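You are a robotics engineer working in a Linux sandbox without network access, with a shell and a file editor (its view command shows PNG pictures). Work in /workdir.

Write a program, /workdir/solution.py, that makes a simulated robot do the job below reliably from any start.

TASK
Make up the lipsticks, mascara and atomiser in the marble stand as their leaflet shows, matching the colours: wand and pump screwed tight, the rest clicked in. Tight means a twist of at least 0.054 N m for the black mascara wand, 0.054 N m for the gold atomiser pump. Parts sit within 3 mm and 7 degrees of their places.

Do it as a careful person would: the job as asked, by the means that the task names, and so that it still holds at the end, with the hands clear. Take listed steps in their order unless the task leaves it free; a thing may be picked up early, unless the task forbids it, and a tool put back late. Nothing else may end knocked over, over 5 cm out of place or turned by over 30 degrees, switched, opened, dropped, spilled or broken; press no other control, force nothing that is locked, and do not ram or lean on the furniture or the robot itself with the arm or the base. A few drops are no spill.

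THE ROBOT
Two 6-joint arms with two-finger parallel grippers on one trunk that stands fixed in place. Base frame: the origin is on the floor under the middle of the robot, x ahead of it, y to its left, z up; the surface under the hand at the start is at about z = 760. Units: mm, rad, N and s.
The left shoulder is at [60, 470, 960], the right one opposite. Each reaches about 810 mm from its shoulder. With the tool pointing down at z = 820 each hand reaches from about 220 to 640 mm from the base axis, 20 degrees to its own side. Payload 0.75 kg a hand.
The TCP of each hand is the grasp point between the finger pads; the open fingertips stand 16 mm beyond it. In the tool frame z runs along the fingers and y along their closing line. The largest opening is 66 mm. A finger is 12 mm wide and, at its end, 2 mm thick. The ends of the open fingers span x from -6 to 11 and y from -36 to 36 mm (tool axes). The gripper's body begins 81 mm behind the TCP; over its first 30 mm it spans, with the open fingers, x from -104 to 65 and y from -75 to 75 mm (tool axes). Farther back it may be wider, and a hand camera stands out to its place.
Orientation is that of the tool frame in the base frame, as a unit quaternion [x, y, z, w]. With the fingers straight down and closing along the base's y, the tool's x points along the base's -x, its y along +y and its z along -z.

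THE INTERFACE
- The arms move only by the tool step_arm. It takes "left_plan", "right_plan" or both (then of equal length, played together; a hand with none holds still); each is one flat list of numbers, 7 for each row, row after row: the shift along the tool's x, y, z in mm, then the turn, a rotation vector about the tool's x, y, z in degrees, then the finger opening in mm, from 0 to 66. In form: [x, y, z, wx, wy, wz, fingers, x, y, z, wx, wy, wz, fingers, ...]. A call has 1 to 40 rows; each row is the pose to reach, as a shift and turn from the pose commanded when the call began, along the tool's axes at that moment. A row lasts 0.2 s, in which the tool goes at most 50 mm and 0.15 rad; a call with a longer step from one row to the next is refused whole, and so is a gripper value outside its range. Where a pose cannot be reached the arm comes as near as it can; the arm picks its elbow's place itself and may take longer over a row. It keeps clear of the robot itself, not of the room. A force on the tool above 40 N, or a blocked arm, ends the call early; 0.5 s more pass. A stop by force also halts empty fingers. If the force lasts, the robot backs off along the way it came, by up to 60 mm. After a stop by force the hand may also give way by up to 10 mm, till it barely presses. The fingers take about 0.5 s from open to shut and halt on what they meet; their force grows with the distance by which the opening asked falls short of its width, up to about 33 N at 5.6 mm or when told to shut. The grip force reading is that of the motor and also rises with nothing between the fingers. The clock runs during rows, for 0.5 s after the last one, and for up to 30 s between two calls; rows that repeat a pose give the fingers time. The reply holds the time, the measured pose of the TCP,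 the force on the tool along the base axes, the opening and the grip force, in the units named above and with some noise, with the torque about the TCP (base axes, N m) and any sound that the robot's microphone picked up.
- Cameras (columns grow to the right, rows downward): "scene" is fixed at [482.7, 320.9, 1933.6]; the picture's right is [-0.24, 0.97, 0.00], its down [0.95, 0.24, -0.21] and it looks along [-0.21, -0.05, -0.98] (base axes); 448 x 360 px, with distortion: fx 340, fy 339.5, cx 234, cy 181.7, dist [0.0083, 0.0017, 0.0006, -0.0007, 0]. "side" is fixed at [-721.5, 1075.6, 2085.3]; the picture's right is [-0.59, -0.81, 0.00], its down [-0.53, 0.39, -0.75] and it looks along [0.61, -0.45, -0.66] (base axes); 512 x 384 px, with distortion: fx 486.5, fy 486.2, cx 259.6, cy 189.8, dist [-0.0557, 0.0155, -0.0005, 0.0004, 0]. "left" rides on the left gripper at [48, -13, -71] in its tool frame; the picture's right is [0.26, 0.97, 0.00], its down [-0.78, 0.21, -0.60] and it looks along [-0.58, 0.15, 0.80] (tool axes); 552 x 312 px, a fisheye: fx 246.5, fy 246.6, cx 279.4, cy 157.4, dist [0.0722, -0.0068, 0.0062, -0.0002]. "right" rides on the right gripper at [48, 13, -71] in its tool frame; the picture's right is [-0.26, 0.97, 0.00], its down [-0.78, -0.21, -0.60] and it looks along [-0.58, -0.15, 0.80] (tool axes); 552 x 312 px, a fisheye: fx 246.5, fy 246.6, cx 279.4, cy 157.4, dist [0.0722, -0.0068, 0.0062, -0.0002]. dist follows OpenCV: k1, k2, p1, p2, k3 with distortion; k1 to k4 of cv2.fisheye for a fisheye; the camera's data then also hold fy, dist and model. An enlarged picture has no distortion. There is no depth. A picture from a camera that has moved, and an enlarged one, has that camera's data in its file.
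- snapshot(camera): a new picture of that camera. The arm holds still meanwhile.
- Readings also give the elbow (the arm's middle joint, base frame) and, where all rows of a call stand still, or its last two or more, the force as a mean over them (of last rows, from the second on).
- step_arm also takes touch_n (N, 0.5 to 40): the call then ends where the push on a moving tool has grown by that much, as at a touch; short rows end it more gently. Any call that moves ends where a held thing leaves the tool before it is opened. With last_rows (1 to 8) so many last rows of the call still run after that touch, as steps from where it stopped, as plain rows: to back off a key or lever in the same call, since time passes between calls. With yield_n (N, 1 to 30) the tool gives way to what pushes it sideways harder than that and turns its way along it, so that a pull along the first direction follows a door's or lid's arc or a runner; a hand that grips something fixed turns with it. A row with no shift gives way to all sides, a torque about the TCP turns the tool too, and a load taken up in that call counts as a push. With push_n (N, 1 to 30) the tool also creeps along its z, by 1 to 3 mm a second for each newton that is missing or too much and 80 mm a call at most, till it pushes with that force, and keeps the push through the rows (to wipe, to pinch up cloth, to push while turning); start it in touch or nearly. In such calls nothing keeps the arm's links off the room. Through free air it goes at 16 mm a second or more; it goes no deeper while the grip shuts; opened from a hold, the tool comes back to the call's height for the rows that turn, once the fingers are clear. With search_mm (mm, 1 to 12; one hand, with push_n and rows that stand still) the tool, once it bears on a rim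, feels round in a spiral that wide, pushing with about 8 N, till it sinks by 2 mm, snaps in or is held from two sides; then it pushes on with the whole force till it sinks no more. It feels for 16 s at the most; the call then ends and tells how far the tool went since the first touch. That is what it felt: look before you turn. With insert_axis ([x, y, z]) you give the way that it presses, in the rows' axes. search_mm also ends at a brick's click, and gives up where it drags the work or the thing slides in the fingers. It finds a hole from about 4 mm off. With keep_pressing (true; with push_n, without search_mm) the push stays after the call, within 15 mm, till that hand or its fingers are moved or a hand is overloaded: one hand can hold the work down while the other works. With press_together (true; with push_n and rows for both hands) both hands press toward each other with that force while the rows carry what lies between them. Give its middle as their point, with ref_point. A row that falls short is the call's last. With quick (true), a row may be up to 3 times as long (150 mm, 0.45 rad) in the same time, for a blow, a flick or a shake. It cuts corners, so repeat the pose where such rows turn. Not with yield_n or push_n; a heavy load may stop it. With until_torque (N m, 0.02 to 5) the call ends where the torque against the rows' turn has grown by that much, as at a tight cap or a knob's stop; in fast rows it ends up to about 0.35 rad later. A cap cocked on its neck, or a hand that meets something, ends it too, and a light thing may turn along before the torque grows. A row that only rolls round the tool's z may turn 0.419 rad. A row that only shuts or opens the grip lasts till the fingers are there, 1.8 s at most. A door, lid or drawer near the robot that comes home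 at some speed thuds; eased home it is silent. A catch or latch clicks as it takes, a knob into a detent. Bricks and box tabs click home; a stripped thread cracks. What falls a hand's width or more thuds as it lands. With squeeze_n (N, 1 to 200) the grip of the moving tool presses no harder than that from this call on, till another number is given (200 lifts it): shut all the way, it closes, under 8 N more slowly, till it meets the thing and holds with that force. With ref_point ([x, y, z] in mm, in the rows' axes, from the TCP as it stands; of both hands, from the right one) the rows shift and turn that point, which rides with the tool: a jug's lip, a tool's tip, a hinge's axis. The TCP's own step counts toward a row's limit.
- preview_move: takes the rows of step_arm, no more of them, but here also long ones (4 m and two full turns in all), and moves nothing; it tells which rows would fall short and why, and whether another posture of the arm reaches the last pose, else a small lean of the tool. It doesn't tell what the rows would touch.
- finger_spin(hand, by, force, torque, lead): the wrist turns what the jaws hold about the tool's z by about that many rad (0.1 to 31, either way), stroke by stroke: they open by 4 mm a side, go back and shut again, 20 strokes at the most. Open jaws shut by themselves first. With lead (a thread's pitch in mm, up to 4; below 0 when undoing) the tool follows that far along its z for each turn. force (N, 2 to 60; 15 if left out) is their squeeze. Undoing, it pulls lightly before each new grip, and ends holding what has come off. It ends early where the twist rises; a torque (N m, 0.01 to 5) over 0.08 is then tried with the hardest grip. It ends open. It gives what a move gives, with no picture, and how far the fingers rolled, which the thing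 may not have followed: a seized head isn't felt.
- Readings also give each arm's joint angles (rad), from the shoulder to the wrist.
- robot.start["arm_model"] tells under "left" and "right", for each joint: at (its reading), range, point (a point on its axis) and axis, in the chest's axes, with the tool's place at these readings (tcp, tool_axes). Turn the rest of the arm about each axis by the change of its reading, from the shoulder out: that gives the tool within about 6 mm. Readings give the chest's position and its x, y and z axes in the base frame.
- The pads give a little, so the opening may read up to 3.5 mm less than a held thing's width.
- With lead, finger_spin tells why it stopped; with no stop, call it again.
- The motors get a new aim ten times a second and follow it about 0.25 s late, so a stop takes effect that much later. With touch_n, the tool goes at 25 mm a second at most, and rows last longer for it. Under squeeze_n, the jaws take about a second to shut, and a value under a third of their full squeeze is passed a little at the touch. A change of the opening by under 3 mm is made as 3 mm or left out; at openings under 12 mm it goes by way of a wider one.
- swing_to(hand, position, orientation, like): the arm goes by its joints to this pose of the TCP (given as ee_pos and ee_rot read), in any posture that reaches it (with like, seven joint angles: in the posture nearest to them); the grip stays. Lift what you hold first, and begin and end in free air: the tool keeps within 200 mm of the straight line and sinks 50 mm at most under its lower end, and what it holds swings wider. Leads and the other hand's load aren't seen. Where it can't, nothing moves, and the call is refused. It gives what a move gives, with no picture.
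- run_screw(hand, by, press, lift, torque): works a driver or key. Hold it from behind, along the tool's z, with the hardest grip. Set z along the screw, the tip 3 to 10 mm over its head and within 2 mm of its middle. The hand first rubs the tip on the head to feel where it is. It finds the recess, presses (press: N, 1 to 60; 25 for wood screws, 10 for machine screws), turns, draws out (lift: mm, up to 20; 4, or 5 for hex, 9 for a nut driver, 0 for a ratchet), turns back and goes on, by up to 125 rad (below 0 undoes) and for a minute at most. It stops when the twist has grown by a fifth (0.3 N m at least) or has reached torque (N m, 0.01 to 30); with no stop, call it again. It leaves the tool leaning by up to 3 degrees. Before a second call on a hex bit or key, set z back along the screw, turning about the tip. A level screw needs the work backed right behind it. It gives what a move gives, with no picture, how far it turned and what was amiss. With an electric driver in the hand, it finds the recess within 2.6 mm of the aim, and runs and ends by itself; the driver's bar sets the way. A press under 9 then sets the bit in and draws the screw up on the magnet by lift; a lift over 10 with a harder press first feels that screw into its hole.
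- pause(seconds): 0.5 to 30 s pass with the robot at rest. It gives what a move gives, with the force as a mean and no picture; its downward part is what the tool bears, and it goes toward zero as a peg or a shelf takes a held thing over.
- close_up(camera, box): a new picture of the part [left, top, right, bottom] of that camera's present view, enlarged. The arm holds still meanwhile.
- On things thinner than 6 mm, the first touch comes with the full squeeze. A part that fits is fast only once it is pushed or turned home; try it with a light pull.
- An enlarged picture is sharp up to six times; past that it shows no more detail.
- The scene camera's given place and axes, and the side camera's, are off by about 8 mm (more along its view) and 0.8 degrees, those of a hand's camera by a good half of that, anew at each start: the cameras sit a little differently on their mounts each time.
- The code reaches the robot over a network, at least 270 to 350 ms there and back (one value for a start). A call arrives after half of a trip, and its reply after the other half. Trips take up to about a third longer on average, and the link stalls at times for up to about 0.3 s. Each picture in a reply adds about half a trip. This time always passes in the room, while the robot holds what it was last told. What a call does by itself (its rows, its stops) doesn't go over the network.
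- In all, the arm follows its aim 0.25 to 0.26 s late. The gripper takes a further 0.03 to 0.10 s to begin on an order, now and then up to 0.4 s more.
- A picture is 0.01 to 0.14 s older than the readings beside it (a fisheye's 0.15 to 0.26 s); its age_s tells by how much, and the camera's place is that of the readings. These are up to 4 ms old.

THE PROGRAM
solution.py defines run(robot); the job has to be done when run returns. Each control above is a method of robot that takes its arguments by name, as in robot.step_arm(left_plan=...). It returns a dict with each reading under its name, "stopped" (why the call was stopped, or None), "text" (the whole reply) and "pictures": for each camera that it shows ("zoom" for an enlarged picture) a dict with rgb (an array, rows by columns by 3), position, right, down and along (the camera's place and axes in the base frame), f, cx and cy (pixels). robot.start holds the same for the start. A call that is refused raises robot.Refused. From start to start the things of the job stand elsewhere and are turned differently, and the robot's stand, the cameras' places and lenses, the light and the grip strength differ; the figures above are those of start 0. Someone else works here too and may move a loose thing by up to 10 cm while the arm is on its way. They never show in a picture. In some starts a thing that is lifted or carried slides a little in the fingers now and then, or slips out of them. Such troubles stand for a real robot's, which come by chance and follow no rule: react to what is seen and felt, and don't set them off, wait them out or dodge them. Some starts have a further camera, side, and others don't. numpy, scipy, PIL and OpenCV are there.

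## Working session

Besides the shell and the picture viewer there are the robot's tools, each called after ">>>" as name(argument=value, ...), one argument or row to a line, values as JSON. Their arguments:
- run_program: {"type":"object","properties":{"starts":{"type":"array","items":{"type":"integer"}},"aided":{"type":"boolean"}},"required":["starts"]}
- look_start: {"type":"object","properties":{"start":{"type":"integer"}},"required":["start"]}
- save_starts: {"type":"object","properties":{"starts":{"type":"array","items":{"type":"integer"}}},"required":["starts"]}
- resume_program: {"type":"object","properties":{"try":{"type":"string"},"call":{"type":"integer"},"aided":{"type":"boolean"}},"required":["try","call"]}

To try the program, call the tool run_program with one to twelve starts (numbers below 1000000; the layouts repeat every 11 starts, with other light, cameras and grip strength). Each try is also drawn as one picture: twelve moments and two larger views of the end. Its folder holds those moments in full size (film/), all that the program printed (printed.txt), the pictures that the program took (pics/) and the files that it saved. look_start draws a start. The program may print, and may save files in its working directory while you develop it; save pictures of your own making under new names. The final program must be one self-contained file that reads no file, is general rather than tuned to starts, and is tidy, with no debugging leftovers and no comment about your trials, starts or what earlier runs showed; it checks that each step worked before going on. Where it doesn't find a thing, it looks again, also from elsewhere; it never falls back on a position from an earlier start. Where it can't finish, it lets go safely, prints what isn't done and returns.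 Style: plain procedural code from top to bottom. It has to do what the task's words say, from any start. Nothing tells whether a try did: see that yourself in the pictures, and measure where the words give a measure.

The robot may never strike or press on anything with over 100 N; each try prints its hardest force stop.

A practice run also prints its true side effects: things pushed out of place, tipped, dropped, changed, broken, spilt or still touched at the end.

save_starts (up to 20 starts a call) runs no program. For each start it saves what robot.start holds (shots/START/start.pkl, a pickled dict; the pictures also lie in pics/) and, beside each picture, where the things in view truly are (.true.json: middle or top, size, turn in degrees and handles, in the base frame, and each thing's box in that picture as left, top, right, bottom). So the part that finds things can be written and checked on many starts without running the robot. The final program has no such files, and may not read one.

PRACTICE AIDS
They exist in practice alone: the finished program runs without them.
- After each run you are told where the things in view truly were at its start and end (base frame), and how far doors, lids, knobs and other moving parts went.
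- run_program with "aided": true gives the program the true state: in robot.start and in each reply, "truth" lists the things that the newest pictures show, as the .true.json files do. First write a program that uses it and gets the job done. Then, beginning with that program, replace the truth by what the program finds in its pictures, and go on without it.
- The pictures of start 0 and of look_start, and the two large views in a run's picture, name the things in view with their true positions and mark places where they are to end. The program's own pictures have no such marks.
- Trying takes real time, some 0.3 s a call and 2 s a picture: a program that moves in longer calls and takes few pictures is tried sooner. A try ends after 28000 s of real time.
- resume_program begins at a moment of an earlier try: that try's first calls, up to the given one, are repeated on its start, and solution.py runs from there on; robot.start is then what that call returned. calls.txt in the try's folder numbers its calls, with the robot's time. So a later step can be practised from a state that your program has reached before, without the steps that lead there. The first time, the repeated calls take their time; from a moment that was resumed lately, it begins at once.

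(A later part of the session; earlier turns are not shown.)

>>> resume_program(
  try="022_start2",
  call=441,
  aided=true,
)

```text
start 2: the program ran to its end; ended at 1174 s after 14 calls; force stops 0; side effects: ts bottle is still touched; picture: runs/023_start2/film.png
truly, at the start (base frame, mm): marble stand middle [462.0, 220.0, 777.0], turned -71.0 degrees; red lipstick case middle [368.0, -98.0, 784.0], turned -101.0 degrees; purple lipstick case middle [504.0, -7.0, 784.0], turned -101.0 degrees; black mascara barrel middle [493.0, -64.0, 795.0], turned -101.0 degrees; teal atomiser flask middle [413.0, -166.0, 796.0], turned -101.0 degrees; red lipstick refill middle [436.0, -53.0, 795.0], turned -101.0 degrees; purple lipstick refill middle [379.0, -41.0, 795.0], turned -101.0 degrees; red lipstick cover middle [390.0, 16.0, 786.0], turned -101.0 degrees; purple lipstick cover middle [447.0, 4.0, 786.0], turned -101.0 degrees; white mascara neck middle [357.0, -155.0, 775.0], turned -101.0 degrees; black mascara wand middle [482.0, -121.0, 825.0], turned -101.0 degrees; gold atomiser pump middle [470.0, -178.0, 820.0], turned -101.0 degrees; teal atomiser cover middle [425.0, -110.0, 776.0], turned -101.0 degrees; refill block middle [432.0, -81.0, 794.0], turned -101.0 degrees; eye pencil middle [719.0, 82.0, 835.0], turned -89.0 degrees
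truly, at the end (base frame, mm): marble stand middle [462.0, 221.0, 777.0], turned -71.0 degrees; red lipstick case middle [433.0, 307.0, 791.0], turned 19.0 degrees; purple lipstick case middle [452.0, 249.0, 791.0], turned -71.0 degrees; black mascara barrel middle [471.0, 193.0, 802.0], turned 19.0 degrees; teal atomiser flask middle [491.0, 136.0, 803.0], turned 18.0 degrees; red lipstick cover middle [433.0, 307.0, 832.0], turned -5.0 degrees; purple lipstick cover middle [452.0, 249.0, 832.0], turned -49.0 degrees; black mascara wand middle [471.0, 193.0, 833.0], turned -171.0 degrees; gold atomiser pump middle [469.0, -180.0, 820.0], turned -100.0 degrees; teal atomiser cover middle [423.0, -113.0, 776.0], turned -100.0 degrees; refill block middle [430.0, -85.0, 794.0], turned -100.0 degrees; slim lipstick cap middle [736.0, 157.0, 828.0], turned 170.0 degrees; lipstick cap middle [737.0, 181.0, 816.0], turned 172.0 degrees; eye pencil middle [719.0, 82.0, 835.0], turned -89.0 degrees; lipstick cap middle [738.0, 206.0, 806.0], turned 174.0 degrees; lip crayon middle [744.0, 83.0, 827.0], turned -91.0 degrees
```

```bash
cd /workdir; cut -c1-520 runs/023_start2/dbg.txt | grep -v TEXT | head -40
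```

```text
0 ['clock: 871.3', 'fingers rolled: 3.002', 'strokes: 3'] [474.0, 197.7, 874.6] 31.9 [-0.05, -0.06, 0.08] -1.178
    ([471.0, 193.0, 834.0], 139.0, 0, {'foot_top_z': [789.0, 879.0]})
1 ['clock: 887.4', 'fingers rolled: 3.002', 'strokes: 2'] [473.2, 197.8, 874.9] 31.9 [-0.07, -0.03, 0.08] -2.079
    ([471.0, 193.0, 833.0], -32.0, 0, {'foot_top_z': [788.0, 878.0]})
2 ['clock: 977.4', 'fingers rolled: 1.676', 'strokes: 4'] [470.8, 195.8, 851.6] 65.8 [-0.05, -0.06, -0.06] -3.06
    ([471.0, 193.0, 833.0], -122.0, 0, {'foot_top_z': [788.0, 878.0]})
3 ['clock: 1046.7', 'fingers rolled: 0.942', 'strokes: 3'] [470.9, 192.6, 831.0] 65.5 [-0.02, 0.06, 0.03] -3.06
    ([471.0, 193.0, 833.0], -171.0, 0, {'foot_top_z': [788.0, 878.0]})
4 ['clock: 1100.4', 'fingers rolled: 0.0', 'strokes: 0', 'stopped: the grip shut on nothing'] [473.6, 195.1, 815.8] 19.4 [-0.02, -0.07, -0.02] -0.541
    ([471.0, 193.0, 833.0], -169.0, 0, {'foot_top_z': [788.0, 878.0]})
5 ['clock: 1138.0', 'fingers rolled: 0.297', 'strokes: 3', 'stopped: it turns too hard, or the strokes slip, at about 0.62 N m'] [474.4, 187.5, 821.6] 65.8 [-0.05, -0.03, -0.07] -0.833
    ([471.0, 193.0, 833.0], -174.0, 0, {'foot_top_z': [788.0, 878.0]})
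6 ['clock: 1173.9', 'stopped: the force on the tool changed by as much as was asked; the commanded pose is now the measured one', 'fingers rolled: 0.14', 'strokes: 1'] [478.5, 186.9, 835.6] 65.8 [-0.15, -0.14, -0.03] -1.801
    ([471.0, 193.0, 833.0], -171.0, 0, {'foot_top_z': [788.0, 878.0]})
```

```bash
cd /workdir/src; ls -la; cat build.sh; cat 10_head.py 20_geometry.py 30_shapes.py
```

```text
total 88
drwxr-xr-x 2 agent agent  4096 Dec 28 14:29 .
drwxr-xr-x 9 agent agent  4096 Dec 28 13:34 ..
-rw-r--r-- 1 agent agent  3889 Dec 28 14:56 10_head.py
-rw-r--r-- 1 agent agent  4899 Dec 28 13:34 20_geometry.py
-rw-r--r-- 1 agent agent  6473 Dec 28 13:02 30_shapes.py
-rw-r--r-- 1 agent agent 13500 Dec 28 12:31 40_vision.py
-rw-r--r-- 1 agent agent  8158 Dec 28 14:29 50_motion.py
-rw-r--r-- 1 agent agent 14387 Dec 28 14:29 60_steps.py
-rwxr-xr-x 1 agent agent   151 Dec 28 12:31 build.sh
-rw-r--r-- 1 agent agent  4453 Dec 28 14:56 hooks.py
-rw-r--r-- 1 agent agent   434 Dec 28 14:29 x1.py
-rw-r--r-- 1 agent agent   649 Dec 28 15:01 x2.py
#!/bin/sh
# usage: build.sh [extra dev files]
cd /workdir/src && cat [1-9]0_*.py "$@" > /workdir/solution.py && cat [1-9]0_*.py > /workdir/dev/core.py
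"""Makes up the lipsticks, the mascara and the atomiser in the marble stand.

The right hand reaches the refill block and the left hand the stand, so each part is passed from one to the other.
Everything is measured by fitting the outlines of the known shapes to the hand cameras' pictures; one Kalman filter
holds the places of all things together with the errors of the arms' joint readings. Units: mm, rad, N.
"""
from types import SimpleNamespace

import cv2
import numpy as np
from scipy.spatial import ConvexHull
from scipy.spatial.transform import Rotation

# ---------------------------------------------------------------- the things

TABLE_Z = 760.0
HANDS = ('left', 'right')


def tier(half, bottom, top, colour, corner=None, half_y=None, at=(0, 0)):
    """An upright prism: round, or a rectangle with rounded corners."""
    return SimpleNamespace(half=np.array([half, half_y or half], float), bottom=bottom, top=top, colour=colour,
                           round=corner is None, corner=half if corner is None else corner, at=np.array(at, float))


def lipstick(colour):
    return {f'{colour} case': [tier(12, 0, 12, colour, corner=0.2), tier(12, 12, 38, colour, corner=3)],
            f'{colour} refill': [tier(7.9, 0, 42, 'gold'), tier(6.0, 42, 60, colour)],
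            f'{colour} cover': [tier(11.2, 0, 43, colour)]}


SHAPES = {
    'block': [tier(112, 0, 13, 'wood', corner=6, half_y=85), tier(50, 13, 68, 'wood', corner=0.5, half_y=16, at=(58, 56))],
    'stand': [tier(120, 0, 34, 'marble', corner=8, half_y=32)],
    **lipstick('red'), **lipstick('purple'),
    'barrel': [tier(9.85, 0, 60, 'black', corner=1.5)],
    'neck': [tier(5.5, 0, 8, 'white'), tier(7.4, 8, 20, 'white')],
    'wand': [tier(2.2, 0, 17, 'black'), tier(1.5, 17, 48, 'black'), tier(10.3, 48, 89.4, 'black')],
    'flask': [tier(14, 0, 52, 'teal', corner=1.5), tier(7.17, 52, 62, 'teal')],
    'pump': [tier(2.0, 0, 44, 'white'), tier(10.4, 44, 58, 'gold'), tier(6.37, 58, 73, 'white')],
    'teal cover': [tier(10.3, 0, 22, 'teal')],
}
BORES = {'red case': 8.3, 'purple case': 8.3, 'barrel': 5.65, 'neck': 4.7, 'flask': 5.3}
POCKETS = {'red cover': (-87, -60, 5), 'purple refill': (-29, -60, 5), 'red case': (29, -60, 5), 'neck': (87, -60, 5),
           'purple cover': (-87, -2, 5), 'red refill': (-29, -2, 5), 'teal cover': (29, -2, 5), 'flask': (87, -2, 5),
           'purple case': (-87, 56, 5), 'barrel': (-29, 56, 5), 'wand': (29, 56, 20), 'pump': (87, 56, 24)}
SOCKETS = {'red': (-90, 12.4), 'purple': (-30, 12.4), 'black': (30, 10.4), 'teal': (90, 14.4)}  # place, half width
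DOT_Y, DOT_RADIUS = -23, 4.9

# ---------------------------------------------------------------- the robot

MOUNTS = {'left': ((48, -12.6, -71.45), (-0.54396, -0.41853, 1.2637)),  # the cameras in their tool frames
          'right': ((48, 12.6, -71.45), (-0.44845, -0.58215, 1.75987))}
PICTURE_SIZE = (552, 312)
JOINTS = [0, 1, 3, 4, 5, 6]  # the third reading belongs to no joint
FRICTION = np.array([.004, .012, .006, .002, .002, .004])  # how far each joint trails its command
STIFFNESS = np.array([43, 265, 227, 78, 37, 10.4]) * 1000  # N mm for each rad by which the command leads
SAG = np.array([0, .021, .005, 0, .002, 0])
OFFSET_SPREAD = np.array([.015, .02, .025, .03, .04, .03])  # the joints' true angles less their readings
PLAY_SPREAD = np.array([.0008, .001, .001, .003, .003, .003])  # the part of that which changes with each move
ELBOW_BENT = 0.65  # a straighter arm moves too roughly
TIP_Z = 15.0
WIDEST = 66.0
PLINTH_X, PLINTH_Z = 200.0, 838.0  # the front and the top of what the robot stands on

# The filter keeps six error terms for each of these.
SLOTS = {name: slice(6 * i, 6 * i + 6) for i, name in enumerate([*HANDS, 'left play', 'right play', *SHAPES])}
TERMS = 6 * len(SLOTS)

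world = SimpleNamespace()


class Trouble(Exception):
    """A step that could not be done."""


# ---------------------------------------------------------------- geometry

def rigid(shift=(0, 0, 0), turn=(0, 0, 0)):
    pose = np.eye(4)
    pose[:3, :3] = cv2.Rodrigues(np.array(turn, float))[0]
    pose[:3, 3] = shift
    return pose


def upright(place, yaw=0.0):
    return rigid(place, (0, 0, yaw))


def inverse(pose):
    result = np.eye(4)
    result[:3, :3] = pose[:3, :3].T
    result[:3, 3] = -pose[:3, :3].T @ pose[:3, 3]
    return result


def carry(pose, points):
    return np.asarray(points, float) @ pose[:3, :3].T + pose[:3, 3]


def turn_of(matrix):
    return Rotation.from_matrix(matrix[:3, :3]).as_rotvec()


def yaw_of(pose):
    return np.arctan2(pose[1, 0] - pose[0, 1], pose[0, 0] + pose[1, 1])


def lean_of(pose):
    return np.arccos(np.clip(pose[2, 2], -1, 1))


def difference(goal, pose):
    """The shift and the turn, in base axes, that lead from pose to goal."""
    return np.r_[goal[:3, 3] - pose[:3, 3], turn_of(goal[:3, :3] @ pose[:3, :3].T)]


def raised(pose, height):
    return rigid((0, 0, height)) @ pose


def pointing(place, yaw=0.0, tilt=0.0):
    """A tool pose with the fingers down, leaning by tilt toward the direction yaw, the camera behind them."""
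    return upright(place, yaw) @ rigid(turn=(0, np.pi - tilt, 0))


def forward(hand, angles):
    """The tool's pose at these joint angles, and each joint's twist about the base's origin."""
    arm = world.arms[hand]
    chain, twists = np.eye(4), np.zeros((6, 6))
    for j in range(6):
        axis, point = chain[:3, :3] @ arm.axes[j], carry(chain, arm.points[j])
        twists[:, j] = np.r_[np.cross(point, axis), axis]
        link = rigid(turn=arm.axes[j] * (angles[j] - arm.zero[j]))
        link[:3, 3] = arm.points[j] - link[:3, :3] @ arm.points[j]
        chain = chain @ link
    return chain @ arm.tool, twists


def about(point, twists):
    """The same twists, giving the motion of this point."""
    return np.vstack([twists[:3] + np.cross(twists[3:].T, point).T, twists[3:]])


def solve_joints(hand, goal, angles):
    """The joint angles near the given ones that bring the tool nearest to goal, and by how much they miss it."""
    angles, weights = np.array(angles), np.array([1, 1, 1, 200, 200, 200])
    for _ in range(40):
        pose, twists = forward(hand, angles)
        error, rows = difference(goal, pose) * weights, about(pose[:3, 3], twists) * weights[:, None]
        step = np.linalg.solve(rows.T @ rows + 4 * np.eye(6), rows.T @ error)
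        angles += step * min(1, 0.3 / (np.abs(step).max() + 1e-12))
        if np.abs(step).max() < 1e-5:
            break
    return angles, np.linalg.norm(error)


# ---------------------------------------------------------------- what is believed to be where

def true_angles(hand):
    arm = world.arms[hand]
    return arm.angles + arm.offsets + arm.play


def frame(name):
    """The pose of a hand or a thing, and the twist that each of the filter's terms gives it."""
    twists = np.zeros((6, TERMS))
    if name == 'table':
        return rigid((0, 0, TABLE_Z)), twists
    if name in HANDS:
        pose, joint_twists = forward(name, true_angles(name))
        twists[:, SLOTS[name]] = twists[:, SLOTS[name + ' play']] = joint_twists
        return pose, twists
    holder, local = world.places[name]
    pose, twists = frame(holder)
    pose = pose @ local
    axes = pose[:3, :3]
    twists[:, SLOTS[name]] = np.block([[axes, np.cross(pose[:3, 3], axes.T).T], [np.zeros((3, 3)), axes]])
    return pose, twists


def pose_of(name):
    return frame(name)[0]


def doubt(name, spread, pivot=0.0):
    """Allows that a pose has changed by about spread, turning about the height pivot on its axis."""
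    lever = np.eye(6)
    lever[0, 4], lever[1, 3] = -pivot, pivot
    world.cov[SLOTS[name], SLOTS[name]] += lever @ np.diag(np.square(spread)) @ lever.T


def put(name, holder, local, spread, pivot=0.0):
    world.places[name] = (holder, local)
    world.cov[SLOTS[name], :] = world.cov[:, SLOTS[name]] = 0
    doubt(name, spread, pivot)


def holder_of(name):
    return world.places[name][0]


def correct(terms):
    for hand, arm in world.arms.items():
        arm.offsets = arm.offsets + terms[SLOTS[hand]]
        arm.play = arm.play + terms[SLOTS[hand + ' play']]
    for name, (holder, local) in world.places.items():
        world.places[name] = (holder, local @ rigid(*terms[SLOTS[name]].reshape(2, 3)))


def remember():
    return dict(world.places), world.cov.copy(), {hand: (arm.offsets, arm.play) for hand, arm in world.arms.items()}


def recall(belief):
    world.places, world.cov = dict(belief[0]), belief[1].copy()
    for hand, arm in world.arms.items():
        arm.offsets, arm.play = belief[2][hand]


def group(name):
    """A thing and all that it holds."""
    return [name] + [part for child, (holder, _) in world.places.items() if holder == name for part in group(child)]


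# ---------------------------------------------------------------- outlines and solids
# An outline is an array with a row for each point: its place, then the direction of the edge there.

def line(start, end, count):
    start, end = np.array(start, float), np.array(end, float)
    along = (np.arange(count)[:, None] + 0.5) / count
    return np.hstack([start + (end - start) * along, np.tile((end - start) / np.linalg.norm(end - start), (count, 1))])


def circle(centre, radius, z):
    angles = np.linspace(0, 2 * np.pi, max(16, int(3 * radius)), endpoint=False)
    cos, sin = np.cos(angles), np.sin(angles)
    return np.column_stack([centre[0] + radius * cos, centre[1] + radius * sin, z + 0 * cos, -sin, cos, 0 * cos])


def rectangle(centre, half, z, corner):
    sides = []
    for along, across in ((0, 1), (1, 0)):
        run, out = np.eye(3)[along] * (half[along] - corner - 0.5), np.eye(3)[across] * half[across]
        count = int(2 * np.sqrt(half[along]))
        sides += [line(np.r_[centre, z] + side - run, np.r_[centre, z] + side + run, count + count // 2)
                  for side in (out, -out)]
    return np.vstack(sides)


def silhouette(prism, eye):
    angles = (np.arange(4)[:, None] + np.linspace(0, 1, 13)) * np.pi / 2
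    corners = np.array([[1, 1], [-1, 1], [-1, -1], [1, -1]])[:, None] * (prism.half - prism.corner)
    around = (corners + prism.corner * np.stack([np.cos(angles), np.sin(angles)], -1)).reshape(-1, 2) + prism.at
    ahead, rays = prism.at - eye[:2], around - eye[:2]
    bearing = np.arctan2(ahead[0] * rays[:, 1] - ahead[1] * rays[:, 0], rays @ ahead)
    count = int(np.clip((prism.top - prism.bottom) / 2.5, 3, 14))
    return np.vstack([line((*around[i], prism.bottom + 1), (*around[i], prism.top - 1), count)
                      for i in (bearing.argmin(), bearing.argmax())])


def outline(name, eye):
    """The edges of a thing in its own frame, for an eye at that place."""
    pieces = []
    for prism in SHAPES[name]:
        ends = [prism.top] if name in ('block', 'stand') else [prism.bottom, prism.top]
        pieces += [circle(prism.at, prism.half[0], z) if prism.round else rectangle(prism.at, prism.half, z, prism.corner)
                   for z in ends]
        if prism.bottom > 0 or name not in ('block', 'stand'):
            pieces.append(silhouette(prism, eye))
    top = SHAPES[name][-1].top
    if name in BORES:
        pieces.append(circle((0, 0), BORES[name], top))
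    if name == 'stand':
        for x, half in SOCKETS.values():
            pieces += [rectangle((x, 0), (half, half), top, 1), circle((x, DOT_Y), DOT_RADIUS, top)]
    return np.vstack(pieces)


def planes(prism):
    """The half spaces that bound a prism, a little inside its faces."""
    angles = np.arange(16) * np.pi / 8
    normals = np.column_stack([np.cos(angles), np.sin(angles)])
    reach = np.abs(normals) @ (prism.half - prism.corner) + 0.98 * prism.corner + normals @ prism.at - 0.25
    return np.vstack([np.column_stack([normals, np.zeros(16), -reach]),
                      [0, 0, 1, 0.25 - prism.top], [0, 0, -1, 0.25 + prism.bottom]])


def gripper_pieces(gap):
    """The gripper as frustums along its z: (x from, x to, y from, y to, z) at each end. The fingers come first."""
    finger = [((-1.2, 9, 0, 2.1, TIP_Z), (-18, 18, 4.5, 21.5, -30)), ((-18, 18, 4.5, 21.5, -30), (-28, 28, 4, 25, -38)),
              ((-28, 28, 4, 25, -38), (-28, 28, 5, 25, -80))]
    pieces = [[(x0, x1, side * (gap / 2 + y0), side * (gap / 2 + y1), z) for x0, x1, y0, y1, z in piece]
              for piece in finger for side in (1, -1)]
    boxes = [(-30, 30, -75, 75, -70, -105), (-45, 20, -40, 40, -105, -200), (-125, -45, -22, 22, -90, -150),
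             (36, 65, -28, 28, -58, -86)]
    return pieces + [[(*box[:4], box[4]), (*box[:4], box[5])] for box in boxes]


def finger_solids(gap):
    solids = []
    for piece in gripper_pieces(gap)[:6]:
        corners = [(x, y, z) for x0, x1, y0, y1, z in piece for x in (x0, x1) for y in (y0, y1)]
        solids.append(np.unique(ConvexHull(corners).equations.round(6), axis=0) - [0, 0, 0, 1.2])
    return solids


def finger_outline(gap):
    """The edges of the two fingers that the hand's own camera sees sharply."""
    y = gap / 2 - 0.06
    return np.vstack([line(np.multiply(start, (1, side, 1)), np.multiply(end, (1, side, 1)), count)
                      for side in (1, -1) for start, end, count in (
                          ((7.59, y, 15.04), (-0.2, y, 15.04), 10),
                          ((-1.72, y + 0.15, 13.54), (-15.73, y + 4.03, -24.96), 20),
                          ((8.8, y + 2.62, 13.84), (15.0, y + 15.96, -16.96), 20))])


def hidden(eye, points, solids):
    """Which of the points lie behind or in one of the convex solids."""
    result = np.zeros(len(points), bool)
    for solid in solids:
        start, slope = solid[:, :3] @ eye + solid[:, 3], (points - eye) @ solid[:, :3].T
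        crossing = -start / np.where(np.abs(slope) < 1e-9, 1e-9, slope)
        result |= np.where(slope <= -1e-9, crossing, 0).max(1) < np.where(slope > -1e-9, crossing, 1).min(1).clip(None, 1)
    return result


def distance_to(name, points):
    """How far the points, given in the base frame, lie outside a thing."""
    local = carry(inverse(pose_of(name)), points)
    distances = []
    for prism in SHAPES[name]:
        beyond = np.abs(local[:, :2] - prism.at) - (prism.half - prism.corner)
        aside = np.linalg.norm(beyond.clip(0), axis=1) - prism.corner
        distances.append(np.maximum(aside, np.maximum(local[:, 2] - prism.top, prism.bottom - local[:, 2])))
    return np.min(distances, axis=0)


def clearance(tool, gap, ignore):
    """The room that the gripper has at this pose. The body's counts half, as its shape is known less well."""
    steps = np.linspace(0, 1, 7)
    pieces = []
    for near, far in np.array(gripper_pieces(gap), float):
        slices = near + (far - near) * steps[:, None]
        pieces.append([(x0 + (x1 - x0) * a, y0 + (y1 - y0) * b, z)
                       for x0, x1, y0, y1, z in slices for a in steps for b in np.linspace(0, 1, 2 + int(abs(y1 - y0) / 10))])
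    points = carry(tool, np.vstack(pieces))
    furniture = [points[:, 2] - TABLE_Z, np.maximum(points[:, 0] - PLINTH_X, points[:, 2] - PLINTH_Z)]
    room = np.min(furniture + [distance_to(name, points) for name in world.places if name not in ignore], axis=0)
    room[sum(map(len, pieces[:2])):] /= 2
    return room.min()
```

```bash
cd /workdir/src; cat 40_vision.py
```

```text
# ---------------------------------------------------------------- fitting outlines to a picture

def project(view, points):
    """The pixels of points given in the camera's frame."""
    x, y, z = np.moveaxis(points, -1, 0)
    if view.get('model') == 'fisheye':
        radius = np.hypot(x, y) + 1e-9
        angle = np.arctan2(radius, z)
        scale = angle * np.polyval([*view['dist'][3::-1], 1], angle ** 2) / radius
    else:
        scale = 1 / np.maximum(z, 1e-3)
    return np.stack([view['cx'] + view['f'] * x * scale, view['cy'] + view.get('fy', view['f']) * y * scale], -1)


def in_picture(view, pixels, margin=3):
    height, width = view['rgb'].shape[:2]
    return np.all((pixels > margin) & (pixels < np.array([width, height]) - 1 - margin), axis=-1)


def sample(image, pixels):
    pixels = pixels.astype(np.float32)
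    return cv2.remap(image, pixels[..., 0], pixels[..., 1], cv2.INTER_LINEAR, borderMode=cv2.BORDER_REPLICATE)


def camera_of(hand):
    return pose_of(hand) @ world.arms[hand].mount


def edge_pixels(view, points, directions):
    """For edge points in the camera's frame: their pixels, the edges' normals there, and the pixels' derivatives."""
    pixels = project(view, points)
    slopes = np.stack([(project(view, points + 0.01 * step) - pixels) / 0.01 for step in np.eye(3)], -1)
    tangents = np.einsum('nij,nj->ni', slopes, directions)
    normals = tangents[:, ::-1] * [1, -1] / (np.linalg.norm(tangents, axis=1, keepdims=True) + 1e-12)
    return pixels, normals, slopes


def blocked(view, points):
    """Which of the points, given in the base frame, are hidden from the camera by a thing or a finger."""
    eye = camera_of(view['hand'])[:3, 3]
    solids = {name: [planes(prism) for prism in SHAPES[name]] for name in world.places}
    solids.update({hand: finger_solids(arm.gap) for hand, arm in world.arms.items()})
    result = np.zeros(len(points), bool)
    for name, pieces in solids.items():
        local = inverse(pose_of(name))
        result |= hidden(carry(local, eye), carry(local, points), pieces)
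    return result


def expected_edges(view, names):
    """The edge points of these things that the view should show, and how they move with the filter's terms."""
    tool, tool_twists = frame(view['hand'])
    camera = tool @ world.arms[view['hand']].mount
    frames = [frame(name) for name in names]
    outlines = [outline(name, carry(inverse(pose), camera[:3, 3])) for name, (pose, _) in zip(names, frames)]
    owners = np.repeat(np.arange(len(names)), [len(edges) for edges in outlines])
    points = np.vstack([carry(pose, edges[:, :3]) for edges, (pose, _) in zip(outlines, frames)])
    directions = np.vstack([edges[:, 3:] @ pose[:3, :3].T for edges, (pose, _) in zip(outlines, frames)])
    pixels, normals, slopes = edge_pixels(view, carry(inverse(camera), points), directions @ camera[:3, :3])
    seen = in_picture(view, pixels)
    seen[seen] = ~blocked(view, points[seen])
    slopes = slopes[seen] @ camera[:3, :3].T
    by_twist = np.concatenate([slopes, np.cross(points[seen, None], slopes)], axis=2)
    moves = by_twist @ np.array([twists - tool_twists for _, twists in frames])[owners[seen]]
    return SimpleNamespace(pixels=pixels[seen], normals=normals[seen], moves=moves, owners=owners[seen])


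def find_edges(view, pixels, normals, reach):
    """How far along each normal the nearest strong edge lies, and how strong it is."""
    steps = np.arange(-reach - 1, reach + 1.01, 0.5)
    along = normals[:, ::-1] * [1, -1]
    profile = sum(sample(view['smooth'], (pixels + k * along)[:, None] + steps[:, None] * normals[:, None])
                  for k in (-1, 0, 1)) / 3
    slope = np.linalg.norm(profile[:, 2:] - profile[:, :-2], axis=2)
    peaks = slope[:, 1:-1] * (slope[:, 1:-1] >= slope[:, :-2]) * (slope[:, 1:-1] > slope[:, 2:])
    best = (peaks * np.exp(-0.7 * (steps[2:-2] / reach) ** 2)).argmax(1)
    before, peak, after = (slope[np.arange(len(best)), best + k] for k in range(3))
    refined = 0.25 * (before - after) / np.minimum(before - 2 * peak + after, -1e-6)
    return steps[best + 2] + refined.clip(-0.5, 0.5), np.where(peaks.max(1) > 0, peak, 0)


def search_edges(view, names, spread):
    """The filter's terms that lay the outlines best on the picture's edges, moving them by about spread pixels."""
    edges = expected_edges(view, names)
    if len(edges.pixels) < 10:
        return np.zeros(TERMS)
    keep = slice(None, None, 1 + len(edges.pixels) // 300)
    pixels, normals, moves = edges.pixels[keep], edges.normals[keep], edges.moves[keep]
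    root = np.linalg.cholesky(world.cov)
    _, sizes, modes = np.linalg.svd(moves.reshape(-1, TERMS) @ root / np.sqrt(len(pixels)), full_matrices=False)
    modes = root @ modes[:8].T * np.minimum(1, spread * view['zoom'] / (sizes[:8] + 1e-9))
    moves = (moves @ modes).astype(np.float32)
    doubled = np.column_stack([normals[:, 0] ** 2 - normals[:, 1] ** 2, 2 * normals[:, 0] * normals[:, 1]])
    dx, dy = (cv2.Sobel(cv2.GaussianBlur(view['smooth'], (0, 0), 0.8), -1, *order) / 8 for order in ((1, 0), (0, 1)))
    grain = np.dstack([(dx * dx - dy * dy).sum(2), 2 * (dx * dy).sum(2)]) / ((dx * dx + dy * dy).sum(2) + 15)[..., None]
    random = np.random.default_rng(0)
    best = np.zeros((1, 8))
    for scatter, blur, count in ((1.2, 2.0, 4000), (0.5, 1.5, 1500), (0.3, 1.0, 1500), (0.15, 1.0, 1500), (0.08, 0.5, 1500)):
        trials = np.vstack([best, best[random.integers(len(best), size=count)] + random.normal(0, scatter, (count, 8))])
        places = pixels + (moves @ trials.T.astype(np.float32)).transpose(2, 0, 1)
        found = sample(cv2.GaussianBlur(grain, (0, 0), blur * view['zoom']), places)
        scores = np.einsum('tnk,nk->t', found, doubled) / len(pixels) - 0.002 * (trials ** 2).sum(1)
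        best = trials[np.argsort(-scores)[:30]]
    return modes @ best[0]


def fit(view, names, spread=0):
    """Corrects the belief by the view. Gives, for each thing, the share of its outline that lies on an edge."""
    total = search_edges(view, names, spread) if spread else np.zeros(TERMS)
    correct(total)
    prior = np.linalg.inv(world.cov)
    for reach in np.array([4, 3, 2, 1.5, 1.5]) * view['zoom']:
        edges = expected_edges(view, names)
        if len(edges.pixels) < 10:
            return dict.fromkeys([*names, 'all'], 0.0)
        offsets, strengths = find_edges(view, edges.pixels, edges.normals, reach)
        rows = np.einsum('ni,nik->nk', edges.normals, edges.moves)
        step = np.zeros(TERMS)
        for power in (1, 1, 2, 2):
            misfits = offsets - rows @ step
            weights = np.clip(strengths / 6, 0, 1) ** 2 / (1 + (misfits / (0.3 * reach)) ** 2) ** power / view['zoom'] ** 2
            information = prior + (rows.T * weights) @ rows
            step = np.linalg.solve(information, (rows.T * weights) @ offsets - prior @ total)
        correct(step)
        total = total + step
    world.cov = np.linalg.inv(information)
    world.cov = (world.cov + world.cov.T) / 2
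    good = (np.abs(offsets - rows @ step) < 0.6 * view['zoom']) & (strengths > 2.5)
    shares = {name: good[edges.owners == i].sum() / max(12, np.sum(edges.owners == i)) for i, name in enumerate(names)}
    return {**shares, 'all': good.sum() / max(30, len(good))}


def as_view(picture, hand):
    smooth = cv2.GaussianBlur(picture['rgb'].astype(np.float32), (0, 0), 0.7)
    return {**picture, 'hand': hand, 'smooth': smooth, 'zoom': max(1.0, np.sqrt(picture['f'] / 250))}


def calibrate_mount(hand, views):
    """Finds how the camera sits on its hand from views of the empty fingers, each given with their gap."""
    nominal = inverse(rigid(*MOUNTS[hand]))
    across = np.arange(-9, 9.1)
    shifts = np.stack(np.meshgrid(across, across, np.arange(-14, 14.1, 2)), -1).reshape(-1, 3)
    scores = 0
    for view, gap in views:
        edges = finger_outline(gap)
        points = carry(nominal, edges[:, :3])
        pixels, normals, _ = edge_pixels(view, points, edges[:, 3:] @ nominal[:3, :3].T)
        outward = pixels - np.repeat(pixels.reshape(2, -1, 2).mean(1), len(pixels) // 2, axis=0)
        normals *= np.sign((outward * normals).sum(1))[:, None]
        light, places = np.log(view['smooth'].max(2) + 15), project(view, points + shifts[:, None])
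        scores += np.clip(sample(light, places + 2 * normals) - sample(light, places - 2 * normals), -0.5, 0.6).mean(1)
    error, prior = np.r_[shifts[scores.argmax()], 0, 0, 0], 1 / np.square([3, 3, 5, .005, .005, .005])
    for reach in (4, 3, 2, 2, 2):
        to_camera = rigid(error[:3], error[3:]) @ nominal
        information, pull = np.diag(prior), -prior * error
        for view, gap in views:
            edges = finger_outline(gap)
            points = carry(to_camera, edges[:, :3])
            pixels, normals, slopes = edge_pixels(view, points, edges[:, 3:] @ to_camera[:3, :3].T)
            offsets, strengths = find_edges(view, pixels, normals, reach)
            weights = (np.clip(strengths / 10, 0, 1) / (1 + (offsets / (0.4 * reach)) ** 2)) ** 2
            rows = np.einsum('ni,nik->nk', normals, slopes)
            rows = np.hstack([rows, np.cross(points, rows)])
            information += (rows.T * weights) @ rows
            pull += (rows.T * weights) @ offsets
        error += np.linalg.solve(information, pull)
    world.arms[hand].mount = inverse(rigid(error[:3], error[3:]) @ nominal)


# ---------------------------------------------------------------- finding things by their colours

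def colour_masks(view):
    """Where the view shows each colour, judged against the white table."""
    image = view['smooth']
    dimmest = image.min(2)
    low, high = np.percentile(dimmest[dimmest > 0.3 * np.percentile(dimmest, 97)], [40, 90])
    white = np.median(image[(dimmest >= low) & (dimmest <= high)], axis=0)
    hue, saturation, value = cv2.split(cv2.cvtColor(image / white.astype(np.float32), cv2.COLOR_RGB2HSV))

    def near(middle, width):
        return np.abs((hue - middle + 180) % 360 - 180) < width

    return {'white': (saturation < .08) & (value > .55),
            'marble': near(20, 28) & (saturation >= .08) & (saturation < .33) & (value > .5),
            'wood': near(26, 14) & (saturation >= .33) & (value > .12),
            'black': (value < .33) & (saturation * value < .06),
            'gold': near(40, 12) & (saturation > .45) & (value > .3),
            'red': near(356, 14) & (saturation > .45) & (value > .2),
            'purple': near(283, 30) & (saturation > .25) & (saturation * value > .08),
            'teal': near(178, 22) & (saturation > .3) & (saturation * value > .1)}


def colour_probes(name):
    """Points in the frame of the block or the stand, with the colour expected there and a weight."""
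    base = SHAPES[name][0]
    rim = [rectangle((0, 0), base.half + margin, base.top, 0)[::2, :3] for margin in (-6, 10)]
    probes = [(point, base.colour, 1.0) for point in rim[0]] + [(point, base.colour, -1.0) for point in rim[1]]
    if name == 'stand':
        for colour, (x, _) in SOCKETS.items():
            probes += [((x, DOT_Y, base.top), colour, 4.0), ((x, 0, base.top), 'white', -2.0)]
    for part in group(name)[1:]:
        prism = SHAPES[part][-1]
        inside = carry(inverse(pose_of(name)) @ pose_of(part), (0, 0, prism.top - 8))
        probes.append((inside, prism.colour, 4.0))
    return probes


def colour_search(view, probes, yaws, count):
    """The places and turns on the table at which the probes meet their colours best."""
    cell, margin = 4.0, 40
    camera = camera_of(view['hand'])
    grid = np.stack(np.meshgrid(np.arange(60, 900, cell), np.arange(-540, 620, cell), indexing='ij'), -1)
    masks, layers = colour_masks(view), {}
    for point, colour, _ in probes:
        key = (colour, round(point[2] / 4) * 4)
        if key not in layers:
            pixels = project(view, carry(inverse(camera), np.dstack([grid, np.full(grid.shape[:2], TABLE_Z + key[1])])))
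            layer = sample(masks[colour].astype(np.float32), pixels) * in_picture(view, pixels)
            layers[key] = cv2.GaussianBlur(layer.astype(np.float32), (0, 0), 0.8)
    rows, columns = np.subtract(grid.shape[:2], 2 * margin)
    scores = np.zeros((len(yaws), rows, columns), np.float32)
    for score, yaw in zip(scores, yaws):
        turned = carry(upright((0, 0, 0), yaw), [point for point, _, _ in probes])
        for (i, j), (point, colour, weight) in zip(np.round(turned[:, :2] / cell).astype(int) + margin, probes):
            score += weight * layers[colour, round(point[2] / 4) * 4][i:i + rows, j:j + columns]
    found = []
    for _ in range(count):
        k, i, j = np.unravel_index(scores.argmax(), scores.shape)
        found.append(upright((*grid[i + margin, j + margin], 0), yaws[k]))
        scores[np.cos(yaws - yaws[k]) > np.cos(0.3), max(0, i - 4):i + 5, max(0, j - 4):j + 5] = -np.inf
    return found


def find_fixture(view, name):
    """Looks for the block or the stand anywhere in the view. Tells whether it was found."""
    before, best = remember(), (0.0, None)
    for local in colour_search(view, colour_probes(name), np.radians(np.arange(0, 360, 4)), 4):
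        put(name, 'table', local, (30, 30, 0.5, .001, .001, 0.2))
        share = fit(view, group(name), spread=4)['all']
        if share > best[0]:
            best = (share, remember())
        recall(before)
        if share > 0.65:
            break
    if best[0] > 0.45:
        recall(best[1])
    return best[0] > 0.45
```

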